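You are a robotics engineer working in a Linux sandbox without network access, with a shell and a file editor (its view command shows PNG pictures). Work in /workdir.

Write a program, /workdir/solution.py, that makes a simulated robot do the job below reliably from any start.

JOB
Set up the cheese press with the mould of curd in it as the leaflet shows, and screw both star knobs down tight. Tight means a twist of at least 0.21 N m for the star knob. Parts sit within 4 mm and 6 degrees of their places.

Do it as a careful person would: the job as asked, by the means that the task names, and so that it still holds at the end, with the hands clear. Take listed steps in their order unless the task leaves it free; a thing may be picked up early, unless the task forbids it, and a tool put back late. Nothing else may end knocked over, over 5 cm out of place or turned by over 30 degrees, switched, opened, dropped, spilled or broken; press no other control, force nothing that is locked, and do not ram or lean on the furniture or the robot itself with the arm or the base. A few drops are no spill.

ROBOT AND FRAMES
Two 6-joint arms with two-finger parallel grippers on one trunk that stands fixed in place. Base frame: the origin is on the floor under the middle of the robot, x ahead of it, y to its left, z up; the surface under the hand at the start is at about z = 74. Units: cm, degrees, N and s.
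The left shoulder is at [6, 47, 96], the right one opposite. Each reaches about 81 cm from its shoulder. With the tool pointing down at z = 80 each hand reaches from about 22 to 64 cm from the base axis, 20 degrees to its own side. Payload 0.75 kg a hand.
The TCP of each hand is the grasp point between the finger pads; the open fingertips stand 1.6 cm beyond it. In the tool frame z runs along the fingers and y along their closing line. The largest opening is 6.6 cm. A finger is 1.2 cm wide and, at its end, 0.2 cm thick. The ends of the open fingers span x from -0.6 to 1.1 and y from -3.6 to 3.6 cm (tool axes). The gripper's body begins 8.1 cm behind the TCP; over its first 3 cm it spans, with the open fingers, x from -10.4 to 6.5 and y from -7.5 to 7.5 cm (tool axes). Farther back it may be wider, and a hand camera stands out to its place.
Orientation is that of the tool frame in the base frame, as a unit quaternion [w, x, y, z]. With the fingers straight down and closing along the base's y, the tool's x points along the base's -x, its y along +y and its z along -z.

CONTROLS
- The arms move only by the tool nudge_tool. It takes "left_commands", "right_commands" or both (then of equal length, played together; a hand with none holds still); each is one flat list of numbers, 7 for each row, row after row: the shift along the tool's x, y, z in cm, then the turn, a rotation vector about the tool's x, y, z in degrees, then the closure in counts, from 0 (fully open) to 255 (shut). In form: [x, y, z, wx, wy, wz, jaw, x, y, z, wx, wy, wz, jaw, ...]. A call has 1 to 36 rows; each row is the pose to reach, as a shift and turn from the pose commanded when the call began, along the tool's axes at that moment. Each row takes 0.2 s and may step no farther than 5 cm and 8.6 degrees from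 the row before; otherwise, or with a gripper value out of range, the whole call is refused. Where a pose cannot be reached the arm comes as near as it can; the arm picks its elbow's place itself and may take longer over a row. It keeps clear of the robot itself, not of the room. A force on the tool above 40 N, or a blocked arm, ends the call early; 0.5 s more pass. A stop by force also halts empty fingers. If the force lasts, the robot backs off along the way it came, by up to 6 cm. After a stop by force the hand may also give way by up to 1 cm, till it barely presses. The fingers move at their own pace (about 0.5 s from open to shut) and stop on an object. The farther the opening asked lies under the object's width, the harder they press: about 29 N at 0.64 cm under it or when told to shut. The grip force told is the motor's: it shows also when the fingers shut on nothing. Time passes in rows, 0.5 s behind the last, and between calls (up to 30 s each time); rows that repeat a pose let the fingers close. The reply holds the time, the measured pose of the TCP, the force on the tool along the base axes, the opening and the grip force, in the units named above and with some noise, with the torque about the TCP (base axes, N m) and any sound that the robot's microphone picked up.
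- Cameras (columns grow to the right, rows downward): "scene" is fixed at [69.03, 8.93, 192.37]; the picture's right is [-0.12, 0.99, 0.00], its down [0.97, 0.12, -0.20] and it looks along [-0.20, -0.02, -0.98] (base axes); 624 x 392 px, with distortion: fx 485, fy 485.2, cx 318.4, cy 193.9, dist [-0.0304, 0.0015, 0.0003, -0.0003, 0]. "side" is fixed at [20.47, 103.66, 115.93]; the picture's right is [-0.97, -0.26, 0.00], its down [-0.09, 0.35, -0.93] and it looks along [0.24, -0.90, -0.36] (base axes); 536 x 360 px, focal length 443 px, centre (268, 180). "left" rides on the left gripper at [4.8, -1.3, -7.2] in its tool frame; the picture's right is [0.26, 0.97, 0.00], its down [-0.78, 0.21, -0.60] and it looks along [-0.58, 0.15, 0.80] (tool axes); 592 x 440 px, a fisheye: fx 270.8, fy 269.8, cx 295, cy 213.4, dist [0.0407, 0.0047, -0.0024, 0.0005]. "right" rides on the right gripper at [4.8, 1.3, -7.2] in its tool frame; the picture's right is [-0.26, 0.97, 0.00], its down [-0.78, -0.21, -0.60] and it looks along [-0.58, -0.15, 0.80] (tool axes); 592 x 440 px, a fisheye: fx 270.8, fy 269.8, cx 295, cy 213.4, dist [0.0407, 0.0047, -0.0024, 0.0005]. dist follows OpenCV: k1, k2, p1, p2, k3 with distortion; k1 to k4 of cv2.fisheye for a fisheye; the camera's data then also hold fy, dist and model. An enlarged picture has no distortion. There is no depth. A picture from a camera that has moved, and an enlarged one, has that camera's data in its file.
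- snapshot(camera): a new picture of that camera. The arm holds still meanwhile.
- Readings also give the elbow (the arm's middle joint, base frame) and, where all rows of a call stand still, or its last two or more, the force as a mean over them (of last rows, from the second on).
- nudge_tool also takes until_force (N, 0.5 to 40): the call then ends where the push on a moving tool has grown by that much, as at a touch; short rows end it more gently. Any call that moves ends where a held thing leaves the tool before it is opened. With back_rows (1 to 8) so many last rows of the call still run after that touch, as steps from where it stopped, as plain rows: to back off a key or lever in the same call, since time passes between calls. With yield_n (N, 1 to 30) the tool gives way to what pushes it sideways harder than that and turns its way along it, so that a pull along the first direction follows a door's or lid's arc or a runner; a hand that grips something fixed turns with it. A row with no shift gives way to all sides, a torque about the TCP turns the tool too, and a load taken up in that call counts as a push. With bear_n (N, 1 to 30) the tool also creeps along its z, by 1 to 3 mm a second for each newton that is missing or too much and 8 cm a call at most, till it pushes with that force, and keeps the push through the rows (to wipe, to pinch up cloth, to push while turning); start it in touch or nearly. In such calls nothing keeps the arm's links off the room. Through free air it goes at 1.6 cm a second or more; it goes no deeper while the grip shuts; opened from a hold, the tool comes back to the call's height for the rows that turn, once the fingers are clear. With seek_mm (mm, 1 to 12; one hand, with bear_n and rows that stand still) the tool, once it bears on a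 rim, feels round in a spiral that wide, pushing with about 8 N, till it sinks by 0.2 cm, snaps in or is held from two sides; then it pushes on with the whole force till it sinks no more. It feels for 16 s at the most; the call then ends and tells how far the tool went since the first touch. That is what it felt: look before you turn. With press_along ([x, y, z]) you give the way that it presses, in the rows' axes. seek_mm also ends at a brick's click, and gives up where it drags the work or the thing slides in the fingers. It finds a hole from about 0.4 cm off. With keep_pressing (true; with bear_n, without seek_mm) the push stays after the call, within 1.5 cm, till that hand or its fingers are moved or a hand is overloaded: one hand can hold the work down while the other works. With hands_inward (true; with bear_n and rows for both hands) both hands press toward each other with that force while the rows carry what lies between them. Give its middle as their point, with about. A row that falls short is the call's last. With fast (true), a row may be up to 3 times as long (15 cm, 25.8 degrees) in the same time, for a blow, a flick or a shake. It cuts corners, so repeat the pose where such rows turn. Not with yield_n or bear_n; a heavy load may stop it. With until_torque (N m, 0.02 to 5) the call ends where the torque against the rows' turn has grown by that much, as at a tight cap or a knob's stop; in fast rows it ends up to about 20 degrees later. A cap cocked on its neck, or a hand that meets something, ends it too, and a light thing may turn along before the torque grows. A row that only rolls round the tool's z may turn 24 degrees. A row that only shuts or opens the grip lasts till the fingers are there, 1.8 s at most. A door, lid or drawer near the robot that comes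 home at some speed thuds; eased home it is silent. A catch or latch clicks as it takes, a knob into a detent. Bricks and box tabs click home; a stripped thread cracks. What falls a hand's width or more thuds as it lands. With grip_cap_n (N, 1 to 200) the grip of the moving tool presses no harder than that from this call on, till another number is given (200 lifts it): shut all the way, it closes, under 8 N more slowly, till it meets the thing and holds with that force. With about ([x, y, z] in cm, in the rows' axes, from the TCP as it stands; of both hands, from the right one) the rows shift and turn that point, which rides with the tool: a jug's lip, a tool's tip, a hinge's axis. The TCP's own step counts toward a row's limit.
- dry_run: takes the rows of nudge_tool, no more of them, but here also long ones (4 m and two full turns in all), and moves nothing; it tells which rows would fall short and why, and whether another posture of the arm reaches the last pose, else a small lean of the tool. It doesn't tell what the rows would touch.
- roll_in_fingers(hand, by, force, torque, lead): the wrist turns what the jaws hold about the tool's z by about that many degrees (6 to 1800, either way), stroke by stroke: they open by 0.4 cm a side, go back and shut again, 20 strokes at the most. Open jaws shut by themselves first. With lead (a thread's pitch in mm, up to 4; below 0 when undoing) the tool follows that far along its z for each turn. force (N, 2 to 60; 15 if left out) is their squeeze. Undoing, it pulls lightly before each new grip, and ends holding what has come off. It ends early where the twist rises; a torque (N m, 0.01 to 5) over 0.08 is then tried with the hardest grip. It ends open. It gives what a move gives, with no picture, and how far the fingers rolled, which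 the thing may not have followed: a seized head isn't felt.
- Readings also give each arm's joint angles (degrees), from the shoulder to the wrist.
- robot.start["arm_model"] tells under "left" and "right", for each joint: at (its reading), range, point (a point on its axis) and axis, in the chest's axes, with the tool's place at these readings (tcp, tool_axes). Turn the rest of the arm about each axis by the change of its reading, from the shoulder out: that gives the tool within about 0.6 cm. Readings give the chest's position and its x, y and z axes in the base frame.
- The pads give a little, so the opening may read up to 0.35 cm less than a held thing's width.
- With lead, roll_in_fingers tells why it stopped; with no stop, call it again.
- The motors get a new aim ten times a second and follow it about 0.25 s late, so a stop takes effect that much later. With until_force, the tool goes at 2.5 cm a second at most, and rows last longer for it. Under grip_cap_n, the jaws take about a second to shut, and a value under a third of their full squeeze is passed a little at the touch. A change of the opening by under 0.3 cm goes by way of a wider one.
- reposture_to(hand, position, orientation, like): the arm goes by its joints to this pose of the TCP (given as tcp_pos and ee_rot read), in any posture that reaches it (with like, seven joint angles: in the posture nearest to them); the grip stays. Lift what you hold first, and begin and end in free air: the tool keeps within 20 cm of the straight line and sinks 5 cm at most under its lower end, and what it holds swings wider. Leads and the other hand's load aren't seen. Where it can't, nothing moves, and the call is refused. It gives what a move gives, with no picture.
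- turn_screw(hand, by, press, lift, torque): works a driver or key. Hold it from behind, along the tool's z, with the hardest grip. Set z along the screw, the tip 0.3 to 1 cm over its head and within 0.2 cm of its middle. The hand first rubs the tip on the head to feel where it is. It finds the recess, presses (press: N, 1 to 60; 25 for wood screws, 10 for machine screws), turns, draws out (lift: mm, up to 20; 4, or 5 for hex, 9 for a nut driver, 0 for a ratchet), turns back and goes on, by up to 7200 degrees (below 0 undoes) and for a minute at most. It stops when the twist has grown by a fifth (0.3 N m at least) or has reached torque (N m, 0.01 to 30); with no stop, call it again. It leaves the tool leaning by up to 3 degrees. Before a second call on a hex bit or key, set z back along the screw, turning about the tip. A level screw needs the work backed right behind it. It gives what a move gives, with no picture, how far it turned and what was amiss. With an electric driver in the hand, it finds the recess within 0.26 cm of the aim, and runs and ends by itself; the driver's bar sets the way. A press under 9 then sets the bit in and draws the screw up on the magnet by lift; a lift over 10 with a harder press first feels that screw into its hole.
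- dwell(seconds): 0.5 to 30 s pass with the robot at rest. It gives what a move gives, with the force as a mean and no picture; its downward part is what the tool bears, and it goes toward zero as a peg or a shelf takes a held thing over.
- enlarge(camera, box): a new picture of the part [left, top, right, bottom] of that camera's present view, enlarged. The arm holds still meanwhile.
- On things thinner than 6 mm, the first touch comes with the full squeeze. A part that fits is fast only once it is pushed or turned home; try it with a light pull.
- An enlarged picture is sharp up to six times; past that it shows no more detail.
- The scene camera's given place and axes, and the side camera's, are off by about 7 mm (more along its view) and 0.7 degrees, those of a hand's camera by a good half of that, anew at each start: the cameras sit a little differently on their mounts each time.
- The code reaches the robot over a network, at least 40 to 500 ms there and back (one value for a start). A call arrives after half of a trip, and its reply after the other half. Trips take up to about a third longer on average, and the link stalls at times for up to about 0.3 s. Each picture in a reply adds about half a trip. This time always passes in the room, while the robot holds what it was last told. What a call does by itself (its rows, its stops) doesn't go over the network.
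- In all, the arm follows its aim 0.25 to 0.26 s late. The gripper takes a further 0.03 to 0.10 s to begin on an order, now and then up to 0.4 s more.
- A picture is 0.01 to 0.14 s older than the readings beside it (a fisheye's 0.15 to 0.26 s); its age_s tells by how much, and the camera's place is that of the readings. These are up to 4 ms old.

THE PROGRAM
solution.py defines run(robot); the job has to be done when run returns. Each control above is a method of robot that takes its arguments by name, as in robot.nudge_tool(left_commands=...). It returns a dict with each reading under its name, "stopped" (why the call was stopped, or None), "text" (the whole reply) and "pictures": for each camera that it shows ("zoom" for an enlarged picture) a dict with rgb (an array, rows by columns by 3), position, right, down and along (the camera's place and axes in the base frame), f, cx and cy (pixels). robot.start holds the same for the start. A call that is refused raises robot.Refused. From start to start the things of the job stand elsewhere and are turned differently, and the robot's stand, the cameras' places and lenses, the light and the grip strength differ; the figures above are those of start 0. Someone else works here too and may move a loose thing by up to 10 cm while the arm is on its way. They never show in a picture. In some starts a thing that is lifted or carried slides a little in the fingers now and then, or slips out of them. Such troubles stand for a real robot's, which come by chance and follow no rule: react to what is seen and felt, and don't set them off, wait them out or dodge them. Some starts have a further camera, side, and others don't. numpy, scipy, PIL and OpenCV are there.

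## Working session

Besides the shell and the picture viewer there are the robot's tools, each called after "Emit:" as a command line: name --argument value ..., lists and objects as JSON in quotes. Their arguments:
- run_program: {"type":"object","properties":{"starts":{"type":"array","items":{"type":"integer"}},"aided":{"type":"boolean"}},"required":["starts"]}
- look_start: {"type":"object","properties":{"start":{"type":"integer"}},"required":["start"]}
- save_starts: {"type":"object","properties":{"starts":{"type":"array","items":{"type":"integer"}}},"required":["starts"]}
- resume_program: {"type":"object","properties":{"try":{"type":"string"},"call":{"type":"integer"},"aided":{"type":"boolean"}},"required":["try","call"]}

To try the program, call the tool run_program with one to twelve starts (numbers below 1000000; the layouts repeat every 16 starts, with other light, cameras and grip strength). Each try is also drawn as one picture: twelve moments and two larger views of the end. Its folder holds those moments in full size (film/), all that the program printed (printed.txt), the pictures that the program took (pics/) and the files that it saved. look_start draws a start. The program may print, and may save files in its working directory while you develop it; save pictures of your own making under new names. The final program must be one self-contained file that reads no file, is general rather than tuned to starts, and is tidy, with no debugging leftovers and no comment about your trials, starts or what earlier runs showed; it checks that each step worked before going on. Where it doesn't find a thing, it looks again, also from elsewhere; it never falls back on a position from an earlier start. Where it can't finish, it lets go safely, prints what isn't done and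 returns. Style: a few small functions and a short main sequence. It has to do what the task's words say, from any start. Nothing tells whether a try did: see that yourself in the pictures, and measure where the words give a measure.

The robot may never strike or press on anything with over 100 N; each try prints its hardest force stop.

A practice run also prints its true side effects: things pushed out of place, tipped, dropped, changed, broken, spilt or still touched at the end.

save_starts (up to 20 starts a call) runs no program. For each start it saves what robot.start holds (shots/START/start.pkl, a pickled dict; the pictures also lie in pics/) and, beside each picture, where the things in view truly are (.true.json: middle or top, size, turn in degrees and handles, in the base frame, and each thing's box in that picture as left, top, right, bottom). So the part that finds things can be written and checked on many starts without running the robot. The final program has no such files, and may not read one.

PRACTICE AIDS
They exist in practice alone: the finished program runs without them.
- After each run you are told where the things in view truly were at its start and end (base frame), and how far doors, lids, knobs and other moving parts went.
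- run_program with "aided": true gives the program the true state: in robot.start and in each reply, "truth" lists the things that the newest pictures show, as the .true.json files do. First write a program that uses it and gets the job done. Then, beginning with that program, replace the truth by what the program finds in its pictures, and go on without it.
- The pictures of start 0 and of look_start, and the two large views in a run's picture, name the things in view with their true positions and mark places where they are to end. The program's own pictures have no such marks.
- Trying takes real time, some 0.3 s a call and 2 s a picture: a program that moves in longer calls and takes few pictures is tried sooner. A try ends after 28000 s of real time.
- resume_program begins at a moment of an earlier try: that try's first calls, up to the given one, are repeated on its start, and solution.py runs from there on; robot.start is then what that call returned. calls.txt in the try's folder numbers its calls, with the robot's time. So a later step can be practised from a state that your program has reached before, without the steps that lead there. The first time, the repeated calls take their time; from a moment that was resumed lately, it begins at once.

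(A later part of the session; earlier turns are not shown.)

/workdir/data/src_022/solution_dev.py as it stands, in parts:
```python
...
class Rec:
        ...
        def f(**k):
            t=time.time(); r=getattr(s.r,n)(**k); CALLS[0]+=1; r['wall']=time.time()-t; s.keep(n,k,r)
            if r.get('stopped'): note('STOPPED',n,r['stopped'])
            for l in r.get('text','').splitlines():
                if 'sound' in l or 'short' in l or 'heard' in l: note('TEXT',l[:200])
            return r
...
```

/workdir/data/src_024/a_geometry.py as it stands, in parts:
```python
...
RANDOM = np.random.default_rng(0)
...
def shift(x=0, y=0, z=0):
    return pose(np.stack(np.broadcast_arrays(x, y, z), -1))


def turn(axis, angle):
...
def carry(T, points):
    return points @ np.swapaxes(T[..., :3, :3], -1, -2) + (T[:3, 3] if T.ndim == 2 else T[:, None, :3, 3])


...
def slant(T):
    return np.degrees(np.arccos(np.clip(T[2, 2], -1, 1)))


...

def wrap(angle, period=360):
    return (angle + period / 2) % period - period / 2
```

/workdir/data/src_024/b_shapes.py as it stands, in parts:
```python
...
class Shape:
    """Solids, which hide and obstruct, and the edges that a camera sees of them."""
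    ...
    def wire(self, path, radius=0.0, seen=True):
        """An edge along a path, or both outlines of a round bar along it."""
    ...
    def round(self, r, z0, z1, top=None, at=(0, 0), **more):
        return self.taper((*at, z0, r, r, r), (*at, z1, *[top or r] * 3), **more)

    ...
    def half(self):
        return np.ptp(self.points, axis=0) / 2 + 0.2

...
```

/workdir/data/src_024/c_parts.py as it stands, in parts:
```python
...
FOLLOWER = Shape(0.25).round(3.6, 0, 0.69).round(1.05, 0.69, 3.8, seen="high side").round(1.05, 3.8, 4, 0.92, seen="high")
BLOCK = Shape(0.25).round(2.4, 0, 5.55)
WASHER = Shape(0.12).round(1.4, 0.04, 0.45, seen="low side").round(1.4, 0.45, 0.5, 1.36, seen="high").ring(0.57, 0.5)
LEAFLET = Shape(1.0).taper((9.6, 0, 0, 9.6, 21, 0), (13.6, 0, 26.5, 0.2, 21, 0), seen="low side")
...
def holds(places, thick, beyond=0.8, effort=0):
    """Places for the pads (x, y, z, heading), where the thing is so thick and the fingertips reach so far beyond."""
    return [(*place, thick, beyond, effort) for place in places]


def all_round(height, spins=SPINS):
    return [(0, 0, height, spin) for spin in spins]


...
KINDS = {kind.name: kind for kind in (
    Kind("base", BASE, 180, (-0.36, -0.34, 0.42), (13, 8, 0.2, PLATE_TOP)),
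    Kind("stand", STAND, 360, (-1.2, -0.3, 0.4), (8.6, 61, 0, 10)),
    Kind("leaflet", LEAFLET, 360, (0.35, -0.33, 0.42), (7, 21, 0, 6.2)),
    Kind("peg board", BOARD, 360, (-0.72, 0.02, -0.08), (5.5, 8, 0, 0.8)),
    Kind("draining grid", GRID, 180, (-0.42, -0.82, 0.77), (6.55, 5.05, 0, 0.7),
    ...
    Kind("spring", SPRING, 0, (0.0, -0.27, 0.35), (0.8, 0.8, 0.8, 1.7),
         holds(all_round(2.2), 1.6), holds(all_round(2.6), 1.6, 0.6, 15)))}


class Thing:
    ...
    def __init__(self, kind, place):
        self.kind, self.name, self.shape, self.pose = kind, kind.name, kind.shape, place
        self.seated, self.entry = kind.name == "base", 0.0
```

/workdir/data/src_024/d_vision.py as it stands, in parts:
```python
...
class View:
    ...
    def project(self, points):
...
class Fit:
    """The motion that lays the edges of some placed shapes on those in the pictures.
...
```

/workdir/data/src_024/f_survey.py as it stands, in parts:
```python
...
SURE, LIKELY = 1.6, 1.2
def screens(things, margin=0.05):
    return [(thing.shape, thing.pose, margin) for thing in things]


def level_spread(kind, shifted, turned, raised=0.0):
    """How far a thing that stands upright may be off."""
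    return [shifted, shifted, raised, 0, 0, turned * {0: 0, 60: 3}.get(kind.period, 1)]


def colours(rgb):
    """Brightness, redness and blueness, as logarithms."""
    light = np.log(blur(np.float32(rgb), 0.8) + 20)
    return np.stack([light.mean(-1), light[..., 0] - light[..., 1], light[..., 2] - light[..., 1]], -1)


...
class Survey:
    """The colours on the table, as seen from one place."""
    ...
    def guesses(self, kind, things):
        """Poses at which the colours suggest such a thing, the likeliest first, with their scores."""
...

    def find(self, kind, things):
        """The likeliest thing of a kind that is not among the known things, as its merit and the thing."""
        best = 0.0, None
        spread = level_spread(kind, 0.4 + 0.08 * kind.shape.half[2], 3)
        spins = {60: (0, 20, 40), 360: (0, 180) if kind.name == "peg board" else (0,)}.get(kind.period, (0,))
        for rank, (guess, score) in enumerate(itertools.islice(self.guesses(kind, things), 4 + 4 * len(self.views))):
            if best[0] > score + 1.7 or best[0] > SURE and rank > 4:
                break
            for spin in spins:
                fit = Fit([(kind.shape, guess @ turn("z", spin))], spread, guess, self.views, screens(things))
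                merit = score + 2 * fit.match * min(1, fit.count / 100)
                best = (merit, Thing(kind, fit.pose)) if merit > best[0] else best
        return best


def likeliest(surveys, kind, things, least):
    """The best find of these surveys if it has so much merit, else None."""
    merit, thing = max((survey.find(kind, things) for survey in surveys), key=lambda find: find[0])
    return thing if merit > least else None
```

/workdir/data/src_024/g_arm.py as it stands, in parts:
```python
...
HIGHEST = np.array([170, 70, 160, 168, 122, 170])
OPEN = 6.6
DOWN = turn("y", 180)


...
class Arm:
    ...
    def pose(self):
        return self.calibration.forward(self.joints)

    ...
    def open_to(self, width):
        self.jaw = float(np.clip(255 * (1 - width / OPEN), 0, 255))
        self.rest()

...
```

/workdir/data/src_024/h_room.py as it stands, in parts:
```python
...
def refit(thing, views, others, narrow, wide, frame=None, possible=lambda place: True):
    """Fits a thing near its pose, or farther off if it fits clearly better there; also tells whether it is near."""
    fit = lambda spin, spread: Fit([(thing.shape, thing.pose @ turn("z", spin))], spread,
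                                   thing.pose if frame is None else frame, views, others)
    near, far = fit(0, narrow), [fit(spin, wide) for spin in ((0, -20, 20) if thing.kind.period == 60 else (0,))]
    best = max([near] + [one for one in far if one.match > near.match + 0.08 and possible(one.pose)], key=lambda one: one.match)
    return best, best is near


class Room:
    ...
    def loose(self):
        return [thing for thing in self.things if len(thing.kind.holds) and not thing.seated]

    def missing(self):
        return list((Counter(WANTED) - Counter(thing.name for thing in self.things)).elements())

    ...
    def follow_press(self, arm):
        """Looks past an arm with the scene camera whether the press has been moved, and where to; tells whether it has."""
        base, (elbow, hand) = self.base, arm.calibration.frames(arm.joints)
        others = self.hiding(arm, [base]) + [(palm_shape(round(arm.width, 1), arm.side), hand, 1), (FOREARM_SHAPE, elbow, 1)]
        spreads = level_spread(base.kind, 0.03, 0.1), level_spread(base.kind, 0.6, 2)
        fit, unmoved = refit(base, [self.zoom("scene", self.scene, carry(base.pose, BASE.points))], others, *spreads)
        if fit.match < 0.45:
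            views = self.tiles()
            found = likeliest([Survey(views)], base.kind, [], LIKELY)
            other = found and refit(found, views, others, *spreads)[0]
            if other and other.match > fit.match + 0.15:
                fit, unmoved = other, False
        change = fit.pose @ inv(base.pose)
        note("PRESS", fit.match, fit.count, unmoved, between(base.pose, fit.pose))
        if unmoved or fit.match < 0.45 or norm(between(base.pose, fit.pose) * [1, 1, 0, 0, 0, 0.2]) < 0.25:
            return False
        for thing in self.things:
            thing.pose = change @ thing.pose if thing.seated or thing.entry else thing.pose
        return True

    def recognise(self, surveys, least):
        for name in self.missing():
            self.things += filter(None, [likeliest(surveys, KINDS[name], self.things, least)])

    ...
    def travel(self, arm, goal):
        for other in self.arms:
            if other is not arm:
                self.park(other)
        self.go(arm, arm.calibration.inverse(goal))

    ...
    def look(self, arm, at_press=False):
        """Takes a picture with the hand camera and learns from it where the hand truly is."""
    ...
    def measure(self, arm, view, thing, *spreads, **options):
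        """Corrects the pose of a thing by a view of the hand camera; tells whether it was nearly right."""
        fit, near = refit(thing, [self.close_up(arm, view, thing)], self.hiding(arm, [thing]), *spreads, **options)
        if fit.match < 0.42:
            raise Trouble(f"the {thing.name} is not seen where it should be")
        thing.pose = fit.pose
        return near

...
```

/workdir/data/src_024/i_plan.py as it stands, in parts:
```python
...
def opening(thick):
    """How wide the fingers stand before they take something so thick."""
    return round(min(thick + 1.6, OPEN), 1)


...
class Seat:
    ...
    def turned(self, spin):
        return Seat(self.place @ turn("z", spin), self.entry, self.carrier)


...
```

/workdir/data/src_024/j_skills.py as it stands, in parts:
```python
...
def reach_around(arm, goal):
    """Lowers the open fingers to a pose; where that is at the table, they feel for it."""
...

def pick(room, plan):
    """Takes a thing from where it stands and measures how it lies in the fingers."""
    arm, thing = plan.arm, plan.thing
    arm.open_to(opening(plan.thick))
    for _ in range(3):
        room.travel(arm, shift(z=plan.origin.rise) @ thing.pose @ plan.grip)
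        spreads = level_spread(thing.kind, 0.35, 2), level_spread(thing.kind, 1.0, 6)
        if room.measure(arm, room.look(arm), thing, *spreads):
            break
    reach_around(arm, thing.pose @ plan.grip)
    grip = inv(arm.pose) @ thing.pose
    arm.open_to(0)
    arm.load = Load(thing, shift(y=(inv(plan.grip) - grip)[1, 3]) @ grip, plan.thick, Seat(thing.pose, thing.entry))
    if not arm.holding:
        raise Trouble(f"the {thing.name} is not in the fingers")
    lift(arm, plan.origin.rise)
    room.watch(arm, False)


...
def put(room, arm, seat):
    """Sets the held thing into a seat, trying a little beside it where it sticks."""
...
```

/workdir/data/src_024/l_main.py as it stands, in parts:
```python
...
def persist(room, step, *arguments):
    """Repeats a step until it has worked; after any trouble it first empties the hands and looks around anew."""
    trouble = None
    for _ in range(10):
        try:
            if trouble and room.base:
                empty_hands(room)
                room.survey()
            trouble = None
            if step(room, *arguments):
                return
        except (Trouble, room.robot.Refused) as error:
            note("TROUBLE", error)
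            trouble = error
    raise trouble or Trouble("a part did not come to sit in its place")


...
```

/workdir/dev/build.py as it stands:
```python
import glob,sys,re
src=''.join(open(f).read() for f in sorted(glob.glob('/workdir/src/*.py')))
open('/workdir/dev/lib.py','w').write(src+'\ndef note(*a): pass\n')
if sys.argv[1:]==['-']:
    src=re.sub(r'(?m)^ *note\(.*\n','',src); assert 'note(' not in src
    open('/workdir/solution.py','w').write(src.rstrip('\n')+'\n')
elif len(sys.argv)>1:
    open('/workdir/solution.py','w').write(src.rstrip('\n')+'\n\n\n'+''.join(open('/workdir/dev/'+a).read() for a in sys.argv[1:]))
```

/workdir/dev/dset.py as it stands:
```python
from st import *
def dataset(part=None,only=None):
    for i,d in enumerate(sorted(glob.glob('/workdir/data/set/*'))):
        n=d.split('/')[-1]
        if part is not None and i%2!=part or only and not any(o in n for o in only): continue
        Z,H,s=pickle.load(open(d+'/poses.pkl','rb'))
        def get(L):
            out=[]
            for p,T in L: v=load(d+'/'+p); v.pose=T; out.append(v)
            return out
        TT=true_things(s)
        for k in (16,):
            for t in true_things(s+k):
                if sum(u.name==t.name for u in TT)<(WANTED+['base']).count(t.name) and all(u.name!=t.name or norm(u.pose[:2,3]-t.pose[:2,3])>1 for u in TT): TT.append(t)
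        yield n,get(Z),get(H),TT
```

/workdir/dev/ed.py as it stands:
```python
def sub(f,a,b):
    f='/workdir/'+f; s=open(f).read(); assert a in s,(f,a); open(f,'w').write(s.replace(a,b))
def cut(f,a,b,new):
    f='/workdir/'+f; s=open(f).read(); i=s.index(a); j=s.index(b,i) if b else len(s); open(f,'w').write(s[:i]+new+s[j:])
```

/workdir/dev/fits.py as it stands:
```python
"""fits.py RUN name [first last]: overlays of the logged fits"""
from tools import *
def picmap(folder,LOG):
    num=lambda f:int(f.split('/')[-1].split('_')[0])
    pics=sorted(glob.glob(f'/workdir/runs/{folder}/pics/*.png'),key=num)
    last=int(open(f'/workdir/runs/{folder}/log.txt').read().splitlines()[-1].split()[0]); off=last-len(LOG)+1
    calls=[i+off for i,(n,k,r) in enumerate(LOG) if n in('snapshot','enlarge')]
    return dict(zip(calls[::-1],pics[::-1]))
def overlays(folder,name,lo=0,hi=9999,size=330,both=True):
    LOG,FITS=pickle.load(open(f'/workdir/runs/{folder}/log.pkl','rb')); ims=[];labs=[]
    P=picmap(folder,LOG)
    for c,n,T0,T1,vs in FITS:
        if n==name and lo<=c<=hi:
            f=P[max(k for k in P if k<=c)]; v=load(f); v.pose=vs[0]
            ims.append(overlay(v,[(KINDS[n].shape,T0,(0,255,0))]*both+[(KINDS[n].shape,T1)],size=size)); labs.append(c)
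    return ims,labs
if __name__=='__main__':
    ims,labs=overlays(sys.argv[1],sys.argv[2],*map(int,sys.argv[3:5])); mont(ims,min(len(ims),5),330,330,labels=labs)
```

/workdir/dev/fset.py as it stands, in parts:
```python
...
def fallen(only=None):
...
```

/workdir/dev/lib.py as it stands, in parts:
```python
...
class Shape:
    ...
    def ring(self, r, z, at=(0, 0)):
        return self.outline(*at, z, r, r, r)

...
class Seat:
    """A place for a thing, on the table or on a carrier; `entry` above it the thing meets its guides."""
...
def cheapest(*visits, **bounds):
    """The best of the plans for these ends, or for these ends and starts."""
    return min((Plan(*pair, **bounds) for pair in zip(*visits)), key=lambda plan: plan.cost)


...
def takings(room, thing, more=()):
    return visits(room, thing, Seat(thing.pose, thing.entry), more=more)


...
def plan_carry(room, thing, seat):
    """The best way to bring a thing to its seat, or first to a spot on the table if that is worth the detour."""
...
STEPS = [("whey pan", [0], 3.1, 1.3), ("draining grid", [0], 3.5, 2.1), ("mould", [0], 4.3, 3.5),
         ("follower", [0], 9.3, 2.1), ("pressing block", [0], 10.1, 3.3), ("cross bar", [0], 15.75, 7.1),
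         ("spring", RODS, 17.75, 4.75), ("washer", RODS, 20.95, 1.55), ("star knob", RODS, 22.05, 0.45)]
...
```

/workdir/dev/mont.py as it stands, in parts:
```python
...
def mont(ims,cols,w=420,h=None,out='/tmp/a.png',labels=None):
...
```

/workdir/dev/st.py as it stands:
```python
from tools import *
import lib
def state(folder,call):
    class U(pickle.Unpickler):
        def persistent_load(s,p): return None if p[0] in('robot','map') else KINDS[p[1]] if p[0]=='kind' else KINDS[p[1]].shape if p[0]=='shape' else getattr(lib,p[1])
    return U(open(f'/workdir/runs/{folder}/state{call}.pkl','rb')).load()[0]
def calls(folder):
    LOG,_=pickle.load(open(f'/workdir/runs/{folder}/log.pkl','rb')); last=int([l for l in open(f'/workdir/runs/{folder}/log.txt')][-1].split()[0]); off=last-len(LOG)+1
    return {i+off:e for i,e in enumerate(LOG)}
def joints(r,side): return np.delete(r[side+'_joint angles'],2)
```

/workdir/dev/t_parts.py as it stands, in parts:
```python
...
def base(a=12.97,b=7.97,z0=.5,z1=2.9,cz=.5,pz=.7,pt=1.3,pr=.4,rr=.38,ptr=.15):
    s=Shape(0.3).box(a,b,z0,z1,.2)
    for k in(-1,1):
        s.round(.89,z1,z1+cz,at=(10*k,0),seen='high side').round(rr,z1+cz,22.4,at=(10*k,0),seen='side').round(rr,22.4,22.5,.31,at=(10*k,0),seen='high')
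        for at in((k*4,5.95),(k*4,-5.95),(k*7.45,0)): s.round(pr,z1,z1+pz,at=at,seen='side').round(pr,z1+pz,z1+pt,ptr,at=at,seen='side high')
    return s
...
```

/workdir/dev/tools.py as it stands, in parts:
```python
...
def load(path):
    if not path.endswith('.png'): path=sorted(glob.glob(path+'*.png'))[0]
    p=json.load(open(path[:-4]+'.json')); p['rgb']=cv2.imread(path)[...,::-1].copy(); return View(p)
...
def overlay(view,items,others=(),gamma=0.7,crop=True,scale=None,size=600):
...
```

```bash
cd /workdir/dev; cat > t_top.py <<'E'
from fset import *
from dset import dataset
TILTS = {"pressing block": [90], "spring": [90], "star knob": [57], "washer": [25, 50]}
def lying(kind,place,step=30):
    for tilt,way in itertools.product(TILTS[kind.name],range(0,180 if kind.name in('spring','pressing block') else 360,step)):
        T=turn('z',way)@turn('y',tilt)@turn('z',30)@pose(-kind.shape.middle)
        yield place@shift(z=-carry(T,kind.shape.points)[:,2].min())@T
def compare(S,kind,at,things):
    G=[(r,g,s) for r,(g,s) in enumerate(itertools.islice(S.guesses(kind,things),30)) if norm(g[:2,3]-at[:2])<3]
    if not G: return None
    r,g,s=G[0]; sh=0.4+0.08*kind.shape.half[2]; w=kind.name=='washer'
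    up=max((Fit([(kind.shape,g@turn('z',a))],level_spread(kind,sh,3),g,S.views,screens(things)) for a in ((0,20,40) if kind.period else (0,))),key=lambda f:f.match)
    ly=max((Fit([(kind.shape,T)],[sh,sh,.05+.3*w,1+8*w,1+8*w,9],pose(carry(T,kind.shape.middle)),S.views,screens(things)) for T in lying(kind,g)),key=lambda f:f.match)
    return r,s,up,ly
if __name__=='__main__' and sys.argv[1]=='f':
    ims=[];labs=[]
    for n,room,tiles,H,T in fallen():
        S=Survey(tiles); things=[t for t in room.things if t.name not in TILTS]
        for t in T:
            if t['kind'] in TILTS and 3<t.get('tilt',0)<170:
                k=KINDS[t['kind']]; t0=time.time(); c=compare(S,k,t['at'],things)
                if not c: print(n,k.name,'no guess'); continue
                r,s,up,ly=c
                print(n,k.name,'rank',r,'score %.2f up %.2f/%d ly %.2f/%d'%(s,up.match,up.count,ly.match,ly.count),'err',carry(ly.pose,k.shape.middle)-t['at'],'tilt %.0f/%d'%(slant(ly.pose),t['tilt']),'%.1fs'%(time.time()-t0))
                v=max(tiles,key=lambda v:np.min([*v.project(t['at']),*(v.size-v.project(t['at']))])); ims.append(overlay(v,[(k.shape,ly.pose)],size=250)); labs.append(n[9:])
    mont(ims,6,250,250,labels=labs)
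elif __name__=='__main__':
    for i,(n,tiles,H,TT) in enumerate(dataset(0)):
        S=Survey(tiles); things=[t for t in TT if t.name not in TILTS]; out=[]
        for t in TT:
            if t.name in TILTS:
                c=compare(S,t.kind,t.pose[:3,3],things)
                if c: out.append('%s %.2f/%.2f'%(t.name.split()[-1][:2],c[2].match,c[3].match))
        print(n,*out,flush=True)
E
python3 t_top.py f > /tmp/f.txt & python3 t_top.py u > /tmp/u.txt; wait; cat /tmp/f.txt /tmp/u.txt
```

```text
023_start0 pressing block rank 0 score 0.41 up 0.35/194 ly 0.81/179 err [-0.077  0.177 -0.023] tilt 91/90 1.0s
023_start0 spring rank 1 score 0.48 up 0.54/116 ly 0.56/107 err [-0.017  0.064  0.053] tilt 90/90 1.0s
023_start0 washer rank 0 score 0.76 up 0.71/453 ly 0.79/441 err [-0.151 -0.058 -0.062] tilt 24/24 8.6s
023_start1 pressing block rank 0 score 0.59 up 0.28/113 ly 0.83/119 err [-0.18  -0.407 -0.791] tilt 92/88 0.7s
023_start1 washer rank 1 score 0.43 up 0.61/149 ly 0.86/147 err [-0.21   0.189  0.835] tilt 52/52 2.0s
023_start10 pressing block rank 0 score 0.57 up 0.47/246 ly 0.92/229 err [-0.07  -0.048  0.   ] tilt 90/90 1.2s
023_start10 star knob rank 1 score 0.44 up 0.56/300 ly 0.67/358 err [-0.083  0.109 -0.072] tilt 57/57 3.0s
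023_start2 pressing block rank 0 score 0.50 up 0.37/408 ly 0.77/408 err [ 0.027 -0.167 -0.009] tilt 91/90 1.7s
023_start2 spring rank 0 score 0.63 up 0.53/109 ly 0.61/108 err [ 0.739 -0.087  0.053] tilt 90/90 1.0s
023_start4 spring rank 1 score 0.40 up 0.45/330 ly 0.49/241 err [-1.072 -0.413  0.051] tilt 91/90 1.6s
023_start6 pressing block rank 0 score 0.45 up 0.46/416 ly 0.81/411 err [-0.184 -0.089 -0.009] tilt 91/90 2.0s
023_start6 star knob rank 1 score 0.38 up 0.65/284 ly 0.72/348 err [-0.248 -0.218 -0.079] tilt 57/57 2.3s
017_start0 wa 0.89/0.92 wa 0.90/0.94 bl 0.63/0.39 sp 0.84/0.47 sp 0.78/0.52 kn 0.90/0.62 kn 0.87/0.58
018_start0 wa 0.89/0.92 wa 0.90/0.94 bl 0.63/0.38 sp 0.85/0.49 sp 0.78/0.52 kn 0.91/0.61 kn 0.87/0.57
018_start2 wa 0.87/0.79 wa 0.85/0.80 bl 0.83/0.39 sp 0.67/0.50 sp 0.67/0.58 kn 0.93/0.68 kn 0.92/0.69
019_start2 wa 0.87/0.80 wa 0.85/0.80 bl 0.83/0.38 sp 0.64/0.50 sp 0.66/0.56 kn 0.93/0.68 kn 0.93/0.69
019_start5 wa 0.87/0.88 wa 0.86/0.89 bl 0.82/0.38 sp 0.73/0.47 sp 0.70/0.54 kn 0.82/0.55 kn 0.90/0.69
020_start4 wa 0.85/0.86 wa 0.85/0.88 bl 0.85/0.43 sp 0.79/0.47 sp 0.79/0.50 kn 0.92/0.64 kn 0.92/0.64
020_start8 wa 0.85/0.87 wa 0.82/0.85 bl 0.88/0.45 sp 0.68/0.48 sp 0.78/0.50 kn 0.88/0.55 kn 0.90/0.66
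021_start10 wa 0.83/0.85 wa 0.82/0.83 bl 0.92/0.47 sp 0.76/0.48 sp 0.81/0.52 kn 0.93/0.67 kn 0.94/0.70
021_start13 wa 0.88/0.89 wa 0.87/0.90 bl 0.74/0.35 sp 0.77/0.50 sp 0.84/0.53 kn 0.95/0.62 kn 0.94/0.68
021_start15 wa 0.90/0.94 wa 0.89/0.92 bl 0.83/0.59 sp 0.76/0.52 sp 0.81/0.56 kn 0.92/0.59 kn 0.92/0.62
021_start9 wa 0.86/0.87 wa 0.85/0.87 bl 0.89/0.43 sp 0.77/0.50 sp 0.68/0.53 kn 0.93/0.69 kn 0.95/0.70
022_start33 wa 0.87/0.86 wa 0.85/0.86 bl 0.82/0.52 sp 0.88/0.61 sp 0.80/0.66 kn 0.95/0.74 kn 0.88/0.62
022_start35 wa 0.90/0.89 wa 0.86/0.88 bl 0.87/0.46 sp 0.77/0.48 sp 0.81/0.47 kn 0.96/0.63 kn 0.96/0.60
022_start37 wa 0.87/0.82 wa 0.87/0.86 bl 0.83/0.39 sp 0.73/0.52 sp 0.75/0.46 kn 0.91/0.67 kn 0.83/0.58
022_start40 wa 0.84/0.85 wa 0.83/0.84 bl 0.90/0.44 sp 0.80/0.55 sp 0.74/0.47 kn 0.91/0.58 kn 0.90/0.60
022_start43 wa 0.88/0.89 wa 0.87/0.88 bl 0.83/0.37 sp 0.76/0.48 sp 0.78/0.51 kn 0.93/0.66 kn 0.97/0.61
022_start47 wa 0.88/0.91 wa 0.87/0.92 bl 0.86/0.43 sp 0.73/0.52 sp 0.77/0.56 kn 0.89/0.56 kn 0.89/0.58
sv1 wa 0.87/0.93 wa 0.91/0.92 bl 0.86/0.45 sp 0.82/0.52 sp 0.76/0.53 kn 0.91/0.65 kn 0.88/0.60
sv11 wa 0.86/0.88 wa 0.84/0.89 bl 0.80/0.43 sp 0.75/0.49 sp 0.77/0.58 kn 0.94/0.63 kn 0.96/0.63
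sv2 wa 0.88/0.82 wa 0.85/0.81 bl 0.82/0.41 sp 0.68/0.47 sp 0.44/0.54 kn 0.90/0.65 kn 0.89/0.65
sv4 wa 0.87/0.90 wa 0.86/0.90 bl 0.85/0.46 sp 0.74/0.47 sp 0.78/0.52 kn 0.93/0.64 kn 0.93/0.67
sv6 wa 0.90/0.91 wa 0.90/0.92 bl 0.90/0.53 sp 0.82/0.50 sp 0.84/0.56 kn 0.86/0.57 kn 0.85/0.62
sv8 wa 0.88/0.87 wa 0.85/0.87 bl 0.89/0.47 sp 0.68/0.52 sp 0.73/0.59 kn 0.86/0.53 kn 0.81/0.62
```

View /tmp/a.png

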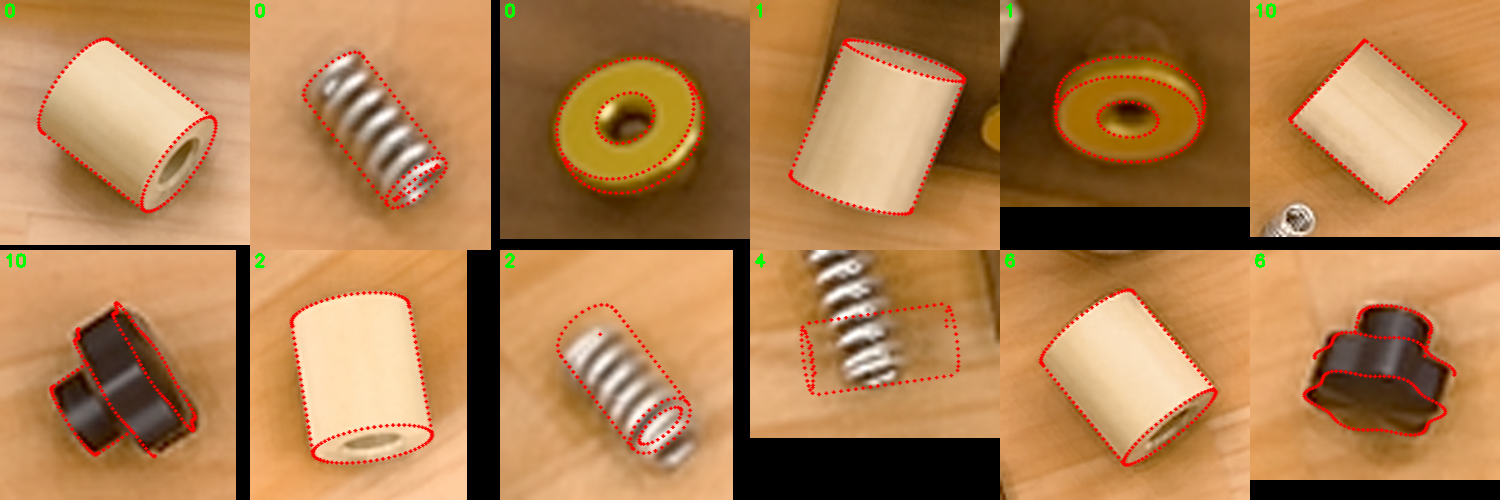

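```bash
cd /workdir/dev; cat > t_top2.py <<'E'
from fset import *
from dset import dataset
import t_top; from t_top import compare
k=KINDS['spring']
F=[(n,room,Survey(tiles),H,T) for n,room,tiles,H,T in fallen(['0','2','4'])]
U=[(n,Survey(tiles),TT) for n,tiles,H,TT in dataset(None,['sv2','018_start2','022_start33','021_start15','sv8'])]
def helix(turns,r,wire):
    sh=Shape(0.15,detail=0.03).round(0.75,0.15,3.1,wall=0.18,seen=""); a=np.linspace(0,1,300)
    return sh.wire(np.c_[r*np.cos(a*turns*2*np.pi),r*np.sin(a*turns*2*np.pi),.2+2.87*a],wire)
for d in (0.07,0.11,0.16):
    k.shape.detail=d; print('detail',d)
    for n,room,S,H,T in F:
        things=[t for t in room.things if t.name not in t_top.TILTS]
        for t in T:
            if t['kind']=='spring' and t['tilt']>3:
                r,s,up,ly=compare(S,k,t['at'],things); print('  ',n,'up %.2f ly %.2f'%(up.match,ly.match),carry(ly.pose,k.shape.middle)-t['at'],ly.pose[:2,2])
    out=[]
    for n,S,TT in U:
        for t in TT:
            if t.name=='spring':
                c=compare(S,k,t.pose[:3,3],[t for t in TT if t.name not in t_top.TILTS]); out.append('%.2f/%.2f'%(c[2].match,c[3].match))
    print('   upright',*out)
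E
python3 t_top2.py
```

```text
detail 0.07
   023_start0 up 0.54 ly 0.55 [-0.022  0.089  0.053] [0.7   0.714]
   023_start2 up 0.53 ly 0.62 [ 0.731 -0.087  0.053] [ 0.999 -0.05 ]
   023_start4 up 0.45 ly 0.50 [-1.074 -0.42   0.052] [0.026 1.   ]
   upright 0.68/0.50 0.68/0.57 0.76/0.51 0.81/0.56 0.88/0.62 0.80/0.66 0.68/0.47 0.44/0.54 0.68/0.52 0.73/0.59
detail 0.11
   023_start0 up 0.61 ly 0.52 [0.153 0.435 0.053] [0.662 0.749]
   023_start2 up 0.56 ly 0.63 [ 0.751 -0.086  0.053] [ 1.    -0.029]
   023_start4 up 0.55 ly 0.55 [-0.049  0.935  0.051] [0.836 0.549]
   upright 0.71/0.51 0.60/0.57 0.76/0.54 0.81/0.57 0.85/0.63 0.81/0.66 0.68/0.48 0.44/0.54 0.68/0.51 0.74/0.59
detail 0.16
   023_start0 up 0.70 ly 0.58 [0.642 0.198 0.05 ] [0.709 0.705]
   023_start2 up 0.45 ly 0.67 [ 0.752 -0.114  0.05 ] [ 1.    -0.008]
   023_start4 up 0.58 ly 0.53 [-1.168 -0.423  0.051] [-0.039  0.999]
   upright 0.69/0.55 0.52/0.61 0.78/0.63 0.84/0.61 0.85/0.63 0.67/0.68 0.71/0.54 0.47/0.57 0.79/0.51 0.78/0.66
```

```bash
cd /workdir/dev; cat > t_top3.py <<'E'
from fset import *
import t_top
k=KINDS['spring']; ims=[]
for n,room,tiles,H,T in fallen(['0','2','4']):
    for t in T:
        if t['kind']=='spring' and t['tilt']>3:
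            v=max(tiles,key=lambda v:np.min([*v.project(t['at']),*(v.size-v.project(t['at']))])); c=v.project(t['at']); r=int(2.2*v.focal[0]/norm(t['at']-v.pose[:3,3]))
            ims.append(cv2.getRectSubPix(v.rgb[...,::-1].copy(),(2*r,2*r),tuple(map(float,c))))
LOG,FITS=pickle.load(open('../runs/023_start4/log.pkl','rb'))
import fits
for f in ('023_start2','023_start0'):
    P=fits.picmap(f,pickle.load(open(f'../runs/{f}/log.pkl','rb'))[0])
    cs=[c for c,n,*_ in pickle.load(open(f'../runs/{f}/log.pkl','rb'))[1] if n=='spring' and 100<c<135]
    for c in sorted(set(cs))[:3]: ims.append(P[max(k for k in P if k<=c)])
mont(ims,5,330,330)
E
python3 t_top3.py
```

```text
(no output)
```

View /tmp/a.png

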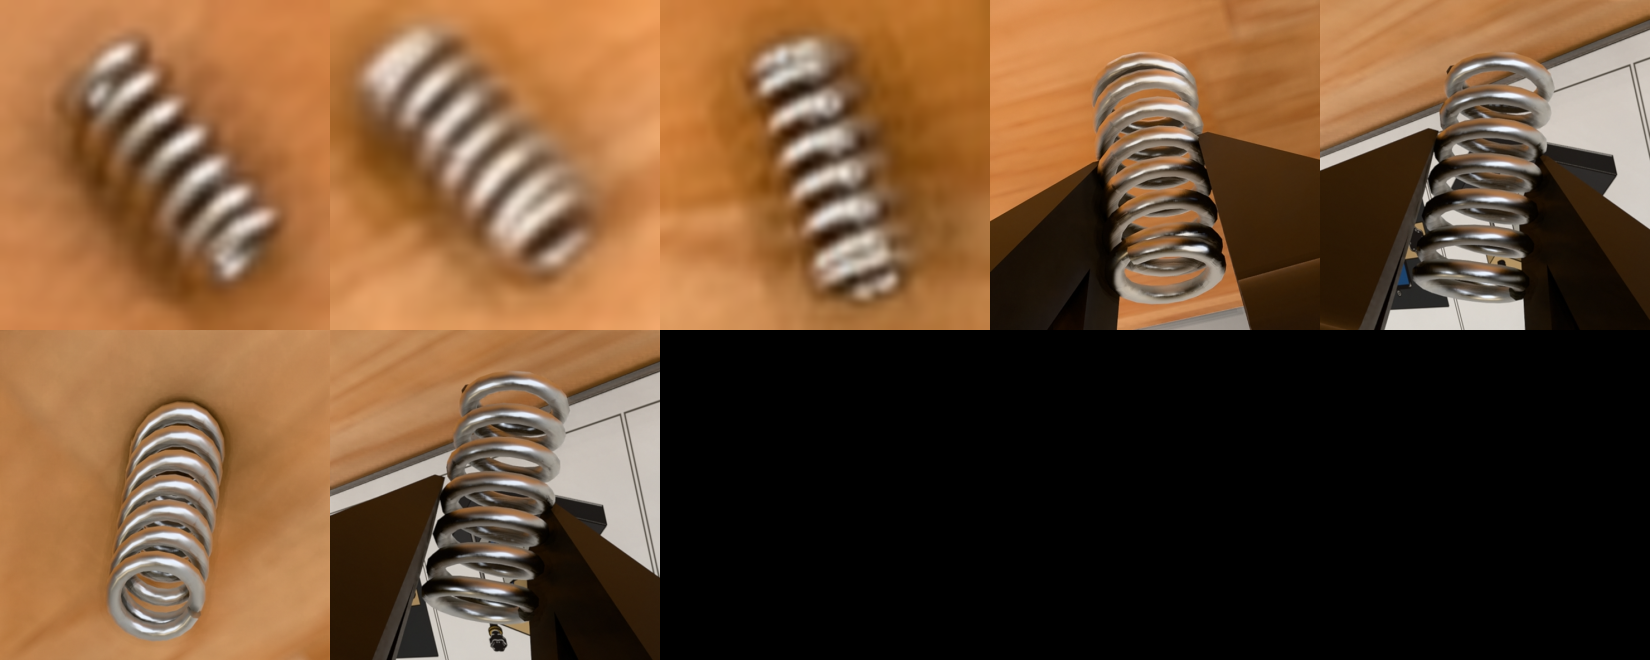

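```bash
cd /workdir/dev; cat > t_top2.py <<'E'
from fset import *
from dset import dataset
import t_top; from t_top import compare
k=KINDS['spring']
F=[(n,room,Survey(tiles),H,T) for n,room,tiles,H,T in fallen(['0','2','4'])]
U=[(n,Survey(tiles),TT) for n,tiles,H,TT in dataset(None,['sv2','018_start2','022_start33'])]
def helix(turns,r,wire):
    sh=Shape(0.15,detail=0.03).round(0.66,0.2,3.05,seen=""); a=np.linspace(0,1,300)
    return sh.wire(np.c_[r*np.cos(a*turns*2*np.pi),r*np.sin(a*turns*2*np.pi),.2+2.87*a],wire)
def best(S,sh,at,things):
    g=[g for g,s in itertools.islice(S.guesses(k,things),30) if norm(g[:2,3]-at[:2])<3][0]
    return max((Fit([(sh,T@turn('z',a))],[.5,.5,.05,1,1,9],pose(carry(T,sh.middle)),S.views,screens(things)) for T in t_top.lying(k,g) for a in (0,120,240)),key=lambda f:f.match)
ims=[]
for turns in (6,-6,5.5,6.5):
    sh=helix(turns,.66,.11); print('turns',turns)
    for n,room,S,H,T in F:
        things=[t for t in room.things if t.name not in t_top.TILTS]
        for t in T:
            if t['kind']=='spring' and t['tilt']>3:
                ly=best(S,sh,t['at'],things); print('  ',n,'ly %.2f'%(ly.match),ly.count,carry(ly.pose,k.shape.middle)-t['at'],ly.pose[:2,2])
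                v=max(S.views,key=lambda v:np.min([*v.project(t['at']),*(v.size-v.project(t['at']))])); ims.append(overlay(v,[(sh,ly.pose)],size=250))
    print('   upright',*['%.2f'%best(S,sh,t.pose[:3,3],[t for t in TT if t.name not in t_top.TILTS]).match for n,S,TT in U for t in TT if t.name=='spring'])
mont(ims,6,250,250)
E
python3 t_top2.py
```

```text
turns 6
   023_start0 ly 0.74 170 [0.472 0.141 0.055] [0.62  0.785]
   023_start2 ly 0.71 154 [-0.206 -0.102  0.043] [ 0.999 -0.032]
   023_start4 ly 0.65 419 [-0.406 -0.049  0.052] [0.867 0.499]
   upright 0.46 0.57 0.58 0.65 0.53 0.53
turns -6
   023_start0 ly 0.62 172 [0.715 0.632 0.049] [0.491 0.871]
   023_start2 ly 0.72 156 [ 0.543 -0.203  0.049] [ 0.998 -0.063]
   023_start4 ly 0.65 435 [-0.516 -0.033  0.051] [0.976 0.217]
   upright 0.47 0.53 0.57 0.67 0.52 0.51
turns 5.5
   023_start0 ly 0.65 154 [0.789 0.455 0.049] [0.589 0.808]
   023_start2 ly 0.72 145 [-0.058 -0.032  0.048] [ 0.982 -0.187]
   023_start4 ly 0.66 382 [-0.539 -0.026  0.05 ] [0.777 0.63 ]
   upright 0.47 0.55 0.58 0.67 0.53 0.53
turns 6.5
   023_start0 ly 0.66 183 [0.916 0.228 0.055] [0.545 0.838]
   023_start2 ly 0.71 176 [ 0.354 -0.119  0.049] [ 0.992 -0.125]
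   023_start4 ly 0.65 436 [-0.446  0.006  0.05 ] [0.882 0.47 ]
   upright 0.45 0.57 0.56 0.66 0.52 0.53
```

View /tmp/a.png

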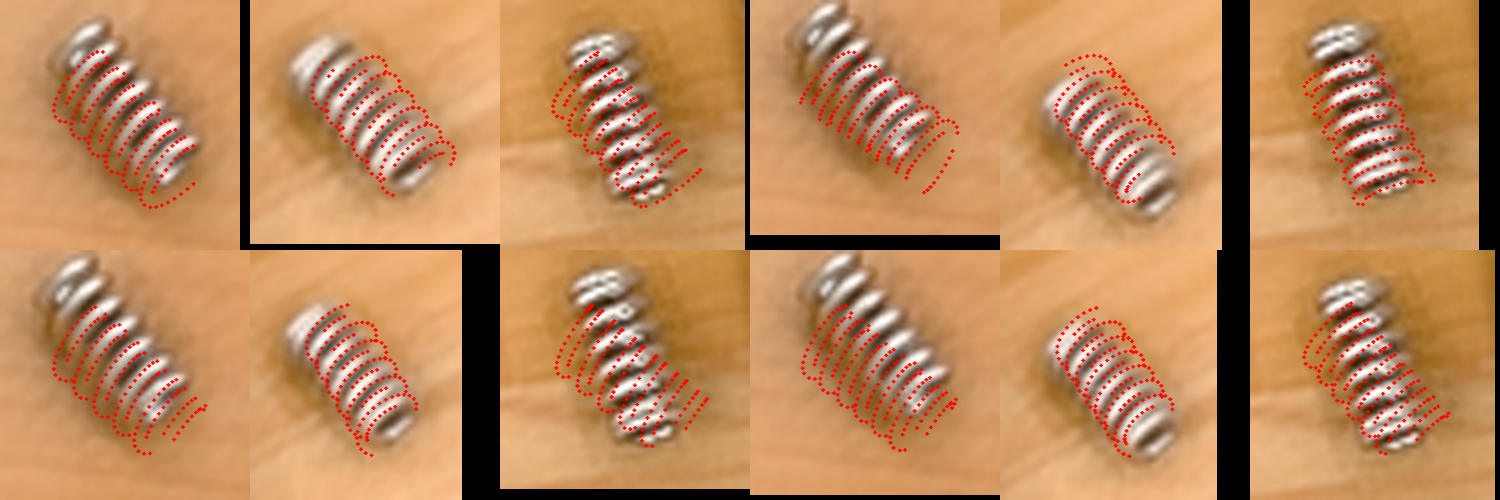

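```bash
cd /workdir; python3 - <<'E'
import sys; sys.path.insert(0,'/workdir/dev')
from ed import *
sub('src/c_parts.py','''BLOCK = Shape(0.25).round(2.4, 0, 5.55)
''','''BLOCK, BORE = Shape(0.25).round(2.4, 0, 5.55), Shape(0.1).ring(1.15, 0)
''')
sub('src/c_parts.py','''holds(all_round(2.2), 1.6), holds(all_round(2.6), 1.6, 0.6, 15)))}
''','''holds(all_round(2.2), 1.6), holds(all_round(2.6), 1.6, 0.6, 15)))}
FALLEN_TILTS = {"pressing block": [90], "star knob": [57], "washer": [25, 50]}
''')
sub('src/c_parts.py','''        self.seated, self.entry = kind.name == "base", 0.0
''','''        self.seated, self.entry = kind.name == "base", 0.0

    @property
    def middle(self):
        return pose(carry(self.pose, self.shape.middle))

    @property
    def fallen(self):
        return slant(self.pose) > 10

    def spread(self, shifted, turned):
        """How far it may be off where it rests, along and about the base axes."""
        if self.fallen:
            return [shifted] * 3 + [2 * turned, 2 * turned, 3 * turned]
        return [shifted, shifted, 0, 0, 0, turned * {0: 0, 60: 3}.get(self.kind.period, 1)]
''')
cut('src/f_survey.py','def level_spread','def colours','''def standing(kind, place):
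    """The poses to try for a thing that stands at a place."""
    spins = (0, 180) if kind.name == "peg board" else (0, 20, 40) if kind.period == 60 else (0,)
    return [place @ turn("z", spin) for spin in spins]


def lying(kind, place):
    """The poses to try for a thing that lies at a place after a fall."""
    for tilt, way in itertools.product(FALLEN_TILTS.get(kind.name, []), range(0, 360, 30)):
        T = turn("z", way) @ turn("y", tilt) @ turn("z", 30) @ pose(-kind.shape.middle)
        yield place @ shift(z=-carry(T, kind.shape.points)[:, 2].min()) @ T


def bore_evidence(place, views):
    """How much the views speak for the bore of a block being where this pose has it."""
    fit = Fit([(BORE, place)], [0.05] * 3 + [0] * 3, place, views, [(BLOCK, place, -0.03)])
    return (fit.match - 0.5) * fit.count + RANDOM.normal()


''')
cut('src/f_survey.py','    def find(self','def likeliest','''    def find(self, kind, things):
        """The likeliest thing of a kind that is not among the known things, as its merit and the thing."""
        guesses, best, found = list(itertools.islice(self.guesses(kind, things), 4 + 4 * len(self.views))), 0.0, None
        for poses, tried, doubt in ((standing, guesses, 0), (lying, guesses[:3], 0.1)):
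            for rank, (guess, score) in enumerate(tried):
                if best > score - doubt + 1.7 or best > SURE and rank > 4:
                    break
                for thing in (Thing(kind, place) for place in poses(kind, guess)):
                    spread = thing.spread(0.4 + 0.08 * kind.shape.half[2], 3)
                    fit = Fit([(kind.shape, thing.pose)], spread, thing.middle, self.views, screens(things))
                    thing.pose, merit = fit.pose, score - doubt + 2 * fit.match * min(1, fit.count / 100)
                    if merit > best and thing.fallen == (poses is lying):
                        best, found = merit, thing
        if found and found.fallen and found.shape is BLOCK:
            ends = found.pose, found.pose @ pose(2 * BLOCK.middle) @ DOWN
            found.pose = max(ends, key=lambda place: bore_evidence(place, self.views))
        return best, found


''')
sub('src/h_room.py','thing.pose if frame is None else frame','thing.middle if frame is None else frame')
sub('src/h_room.py','level_spread(base.kind, 0.03, 0.1), level_spread(base.kind, 0.6, 2)','base.spread(0.03, 0.1), base.spread(0.6, 2)')
sub('src/j_skills.py','''        spreads = level_spread(thing.kind, 0.35, 2), level_spread(thing.kind, 1.0, 6)
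        if room.measure(arm, room.look(arm), thing, *spreads):''','''        if room.measure(arm, room.look(arm), thing, thing.spread(0.35, 2), thing.spread(1.0, 6)):''')
sub('src/g_arm.py','''OPEN = 6.6
DOWN = turn("y", 180)
''','''OPEN = 6.6
''')
sub('src/a_geometry.py','''def wrap(angle, period=360):
    return (angle + period / 2) % period - period / 2
''','''def wrap(angle, period=360):
    return (angle + period / 2) % period - period / 2


DOWN = turn("y", 180)
''')
E
grep -n level_spread src/*.py; python3 dev/build.py; cd dev; cat > t_fall.py <<'E'
from fset import *
import lib
be=lib.bore_evidence
def spy(p,v): r=be(p,v); print('     bore',round(r,1),p[:2,2]); return r
lib.bore_evidence=spy
for n,room,tiles,H,T in fallen(sys.argv[1:]):
    t0=time.time(); room.things=[room.base]; S=Survey(tiles); room.recognise([S],SURE); miss=room.missing(); room.recognise([S],LIKELY)
    print(n,'%.0fs'%(time.time()-t0),'unsure',miss,'missing',room.missing())
    for t in room.loose():
        c=t.middle[:3,3]; u=min((u for u in T if u['kind']==t.name),key=lambda u:norm(u['at']-c),default=None)
        if u and (t.fallen or u['tilt']>3 or norm(u['at']-c)>.5): print('  ',t.name,'tilt %.0f/%d'%(slant(t.pose),u['tilt']),c-u['at'],t.pose[:2,2])
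        if t.fallen:
            t0=time.time(); name,xs,h,e=[s for s in STEPS if s[0]==t.name][0]; seat=Seat(shift(xs[0],0,h),e,room.base)
            p=plan_carry(room,t,seat)
            print('     plan',p.cost,p.cost<np.inf and (p.arm.side,'world lean %.0f'%(180-slant(t.pose@p.grip)),'lean %.0f'%(180-slant(p.grip)),'y.z %.2f'%(t.pose@p.grip)[2,1],p.seat.pose[:3,3]),'taking',cheapest(takings(room,t)).cost,'%.0fs'%(time.time()-t0))
    pickle.dump([(t.name,t.pose) for t in room.things],open(f'/tmp/things_{n}.pkl','wb'))
E
python3 t_fall.py 0 1 2 4 > /tmp/f.txt & python3 t_fall.py 6 10 12 13 > /tmp/u.txt; wait; cat /tmp/f.txt /tmp/u.txt
```

```text
     bore -1.1 [0.52  0.854]
     bore 23.4 [-0.52  -0.854]
023_start0 32s unsure ['spring'] missing []
   pressing block tilt 89/90 [-0.31   0.045 -0.649] [-0.52  -0.854]
     plan 62.1669373583627 ('right', 'world lean 23', 'lean 70', 'y.z 0.23', array([52.17 , 10.304, 84.1  ])) taking inf 7s
   washer tilt 24/24 [-0.168 -0.083 -0.177] [-0.358 -0.204]
     plan 33.06661580101596 ('right', 'world lean 34', 'lean 40', 'y.z -0.35', array([51.31 ,  0.341, 94.95 ])) taking 0.0 1s
   spring tilt 0/90 [0.557 0.765 0.925] [0. 0.]
     bore -4.1 [ 0.978 -0.204]
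     bore 0.1 [-0.978  0.204]
023_start1 16s unsure [] missing []
   pressing block tilt 88/88 [-0.238 -0.158 -0.157] [-0.978  0.204]
     plan 34.08980453763312 ('right', 'world lean 63', 'lean 25', 'y.z -0.01', array([42.627, -6.921, 84.1  ])) taking 30.629203207829658 13s
   washer tilt 52/52 [-0.205  0.157  0.749] [0.756 0.229]
     plan 32.593165112901865 ('right', 'world lean 27', 'lean 45', 'y.z 0.45', array([32.654, -7.653, 94.95 ])) taking 30.487861348558607 1s
     bore 85.7 [ 0.888 -0.451]
     bore 0.6 [-0.888  0.451]
023_start2 17s unsure [] missing []
   pressing block tilt 85/90 [-0.147  0.027  0.7  ] [ 0.888 -0.451]
     plan 31.86269497871399 ('right', 'world lean 29', 'lean 60', 'y.z 0.27', array([52.819, -9.602, 84.1  ])) taking 30.0 3s
   washer tilt 0/180 [0.249 0.044 0.07 ] [0. 0.]
   spring tilt 0/90 [0.215 1.08  0.925] [0. 0.]
023_start4 13s unsure ['spring'] missing []
   spring tilt 0/90 [-0.355  0.475  0.925] [0. 0.]
     bore 78.0 [-0.877 -0.479]
     bore -1.0 [0.877 0.479]
023_start10 31s unsure [] missing []
   pressing block tilt 89/90 [-0.149  0.108  0.342] [-0.877 -0.479]
     plan 19.89338684210088 ('right', 'world lean 61', 'lean 30', 'y.z 0.26', array([46.386, -3.31 , 84.1  ])) taking 16.109244109480642 2s
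   star knob tilt 58/57 [-0.22   0.191  0.138] [ 0.094 -0.844]
     plan inf False taking inf 0s
023_start12 12s unsure [] missing []
   washer tilt 26/0 [-0.008  0.416  0.58 ] [0.442 0.041]
     plan 23.329796926482686 ('right', 'world lean 9', 'lean 35', 'y.z -0.04', array([ 32.486, -15.302,  94.95 ])) taking 21.076235429748067 0s
023_start13 13s unsure [] missing []
   washer tilt 25/0 [-0.006  0.44   0.997] [-0.347  0.234]
     plan 1.2801889181137085 ('right', 'world lean 25', 'lean 0', 'y.z -0.01', array([ 37.734, -11.353,  94.95 ])) taking 0.0 0s
     bore -0.1 [0.926 0.377]
     bore 58.7 [-0.926 -0.377]
023_start6 19s unsure [] missing []
   pressing block tilt 88/90 [-0.19  -0.09   0.026] [-0.926 -0.377]
     plan inf False taking inf 24s
   star knob tilt 57/57 [-0.264 -0.281 -0.191] [ 0.74  -0.396]
     plan inf False taking inf 0s
```

```bash
cd /workdir; python3 - <<'E'
import sys; sys.path.insert(0,'/workdir/dev')
from ed import *
sub('src/c_parts.py','return [shifted] * 3 + [2 * turned, 2 * turned, 3 * turned]','return [shifted, shifted, shifted / 3, 2 * turned, 2 * turned, 3 * turned]')
cut('src/j_skills.py','def pick','    reach_around(arm, thing.pose @ plan.grip)','''def sight(room, plan):
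    """Brings the open hand over a thing and measures it; tells whether it is about as the plan has it."""
    arm, thing, axis = plan.arm, plan.thing, plan.thing.pose[:3, 2]
    arm.open_to(opening(plan.thick))
    room.travel(arm, shift(z=plan.origin.rise) @ thing.pose @ plan.grip)
    near = room.measure(arm, room.look(arm), thing, thing.spread(0.35, 2), thing.spread(1.0, 6))
    return near and norm(thing.pose[:3, 2] - axis) < 0.07


def pick(room, plan):
    """Takes a thing from where it rests and measures how it lies in the fingers."""
    arm, thing = plan.arm, plan.thing
''')
sub('src/l_main.py','''    pick(room, plan)
    put(room, plan.arm, plan.seat.turned(plan.swing))
''','''    if sight(room, plan):
        pick(room, plan)
        put(room, plan.arm, plan.seat.turned(plan.swing))
''')
sub('src/l_main.py','for _ in range(10):','for _ in range(14):')
E
python3 dev/build.py; cd dev; cat > t_fall2.py <<'E'
from fset import *
n,room,tiles,H,T=next(fallen(['10']))
name=sys.argv[1]; kind=KINDS[name]; _,xs,h,e=[s for s in STEPS if s[0]==name][0]; seat=Seat(shift(xs[0],0,h),e,room.base)
print(room.base.pose[:2,3])
for at in ((32,-25),(45,-35),(55,-30),(62,-35),(68,-35)):
    out=[]
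    for P in list(lying(kind,shift(*at,74)))[:12]:
        t=Thing(kind,P); room.things=[room.base,t]; c=cheapest(takings(room,t)).cost
        p=plan_carry(room,t,seat) if c<np.inf else None
        out.append('%3.0f/%3.0f%s'%(c,p.cost,'d' if p.cost<np.inf and p.seat.carrier else 'r') if p else '   -    ')
    print(at,*out,flush=True)
E
python3 t_fall2.py 'star knob' > /tmp/f.txt & timeout 550 python3 t_fall2.py 'pressing block' > /tmp/u.txt; wait; cat /tmp/f.txt /tmp/u.txt
```

```text
[46.386 -3.31 ]
(32, -25)    -        -        -        -        -        -        -        -        -        -        -        -    
(45, -35)    -        -        -        -        -        -        -        -        -        -        -        -    
(55, -30)    -        -        -        -        -        -        -        -        -        -        -        -    
(62, -35)    -        -        -        -        -        -        -        -        -        -        -        -    
(68, -35)    -        -        -        -        -        -        -        -        -        -        -        -    
[46.386 -3.31 ]
(32, -25)  18/ 20d  30/ 33d  30/ 33d  18/ 23d  18/ 23d  20/ 25d  22/ 27d  25/ 30d  19/ 23d  18/ 20d  18/ 20d  18/ 19d
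(45, -35)  27/ 29d  28/ 30d  23/ 27d  22/ 27d  18/ 22d  18/ 23d  20/ 25d  18/ 21d  18/ 20d  18/ 20d  18/ 20d  22/ 24d
(55, -30)    -        -      36/ 41d  28/ 32d  28/ 31d  18/ 22d  18/ 23d  18/ 21d  18/ 20d  18/ 20d  23/ 26d  33/ 36d
(62, -35)    -        -      76/ 81d  34/ 39d  18/ 22d  18/ 22d  21/ 26d  18/ 21d  18/ 20d  20/ 23d  36/ 38d    -    
(68, -35)    -        -        -      65/ 69d  32/ 36d  18/ 22d  24/ 28d  18/ 20d  20/ 22d  41/ 43d  76/ 79d    -    
```

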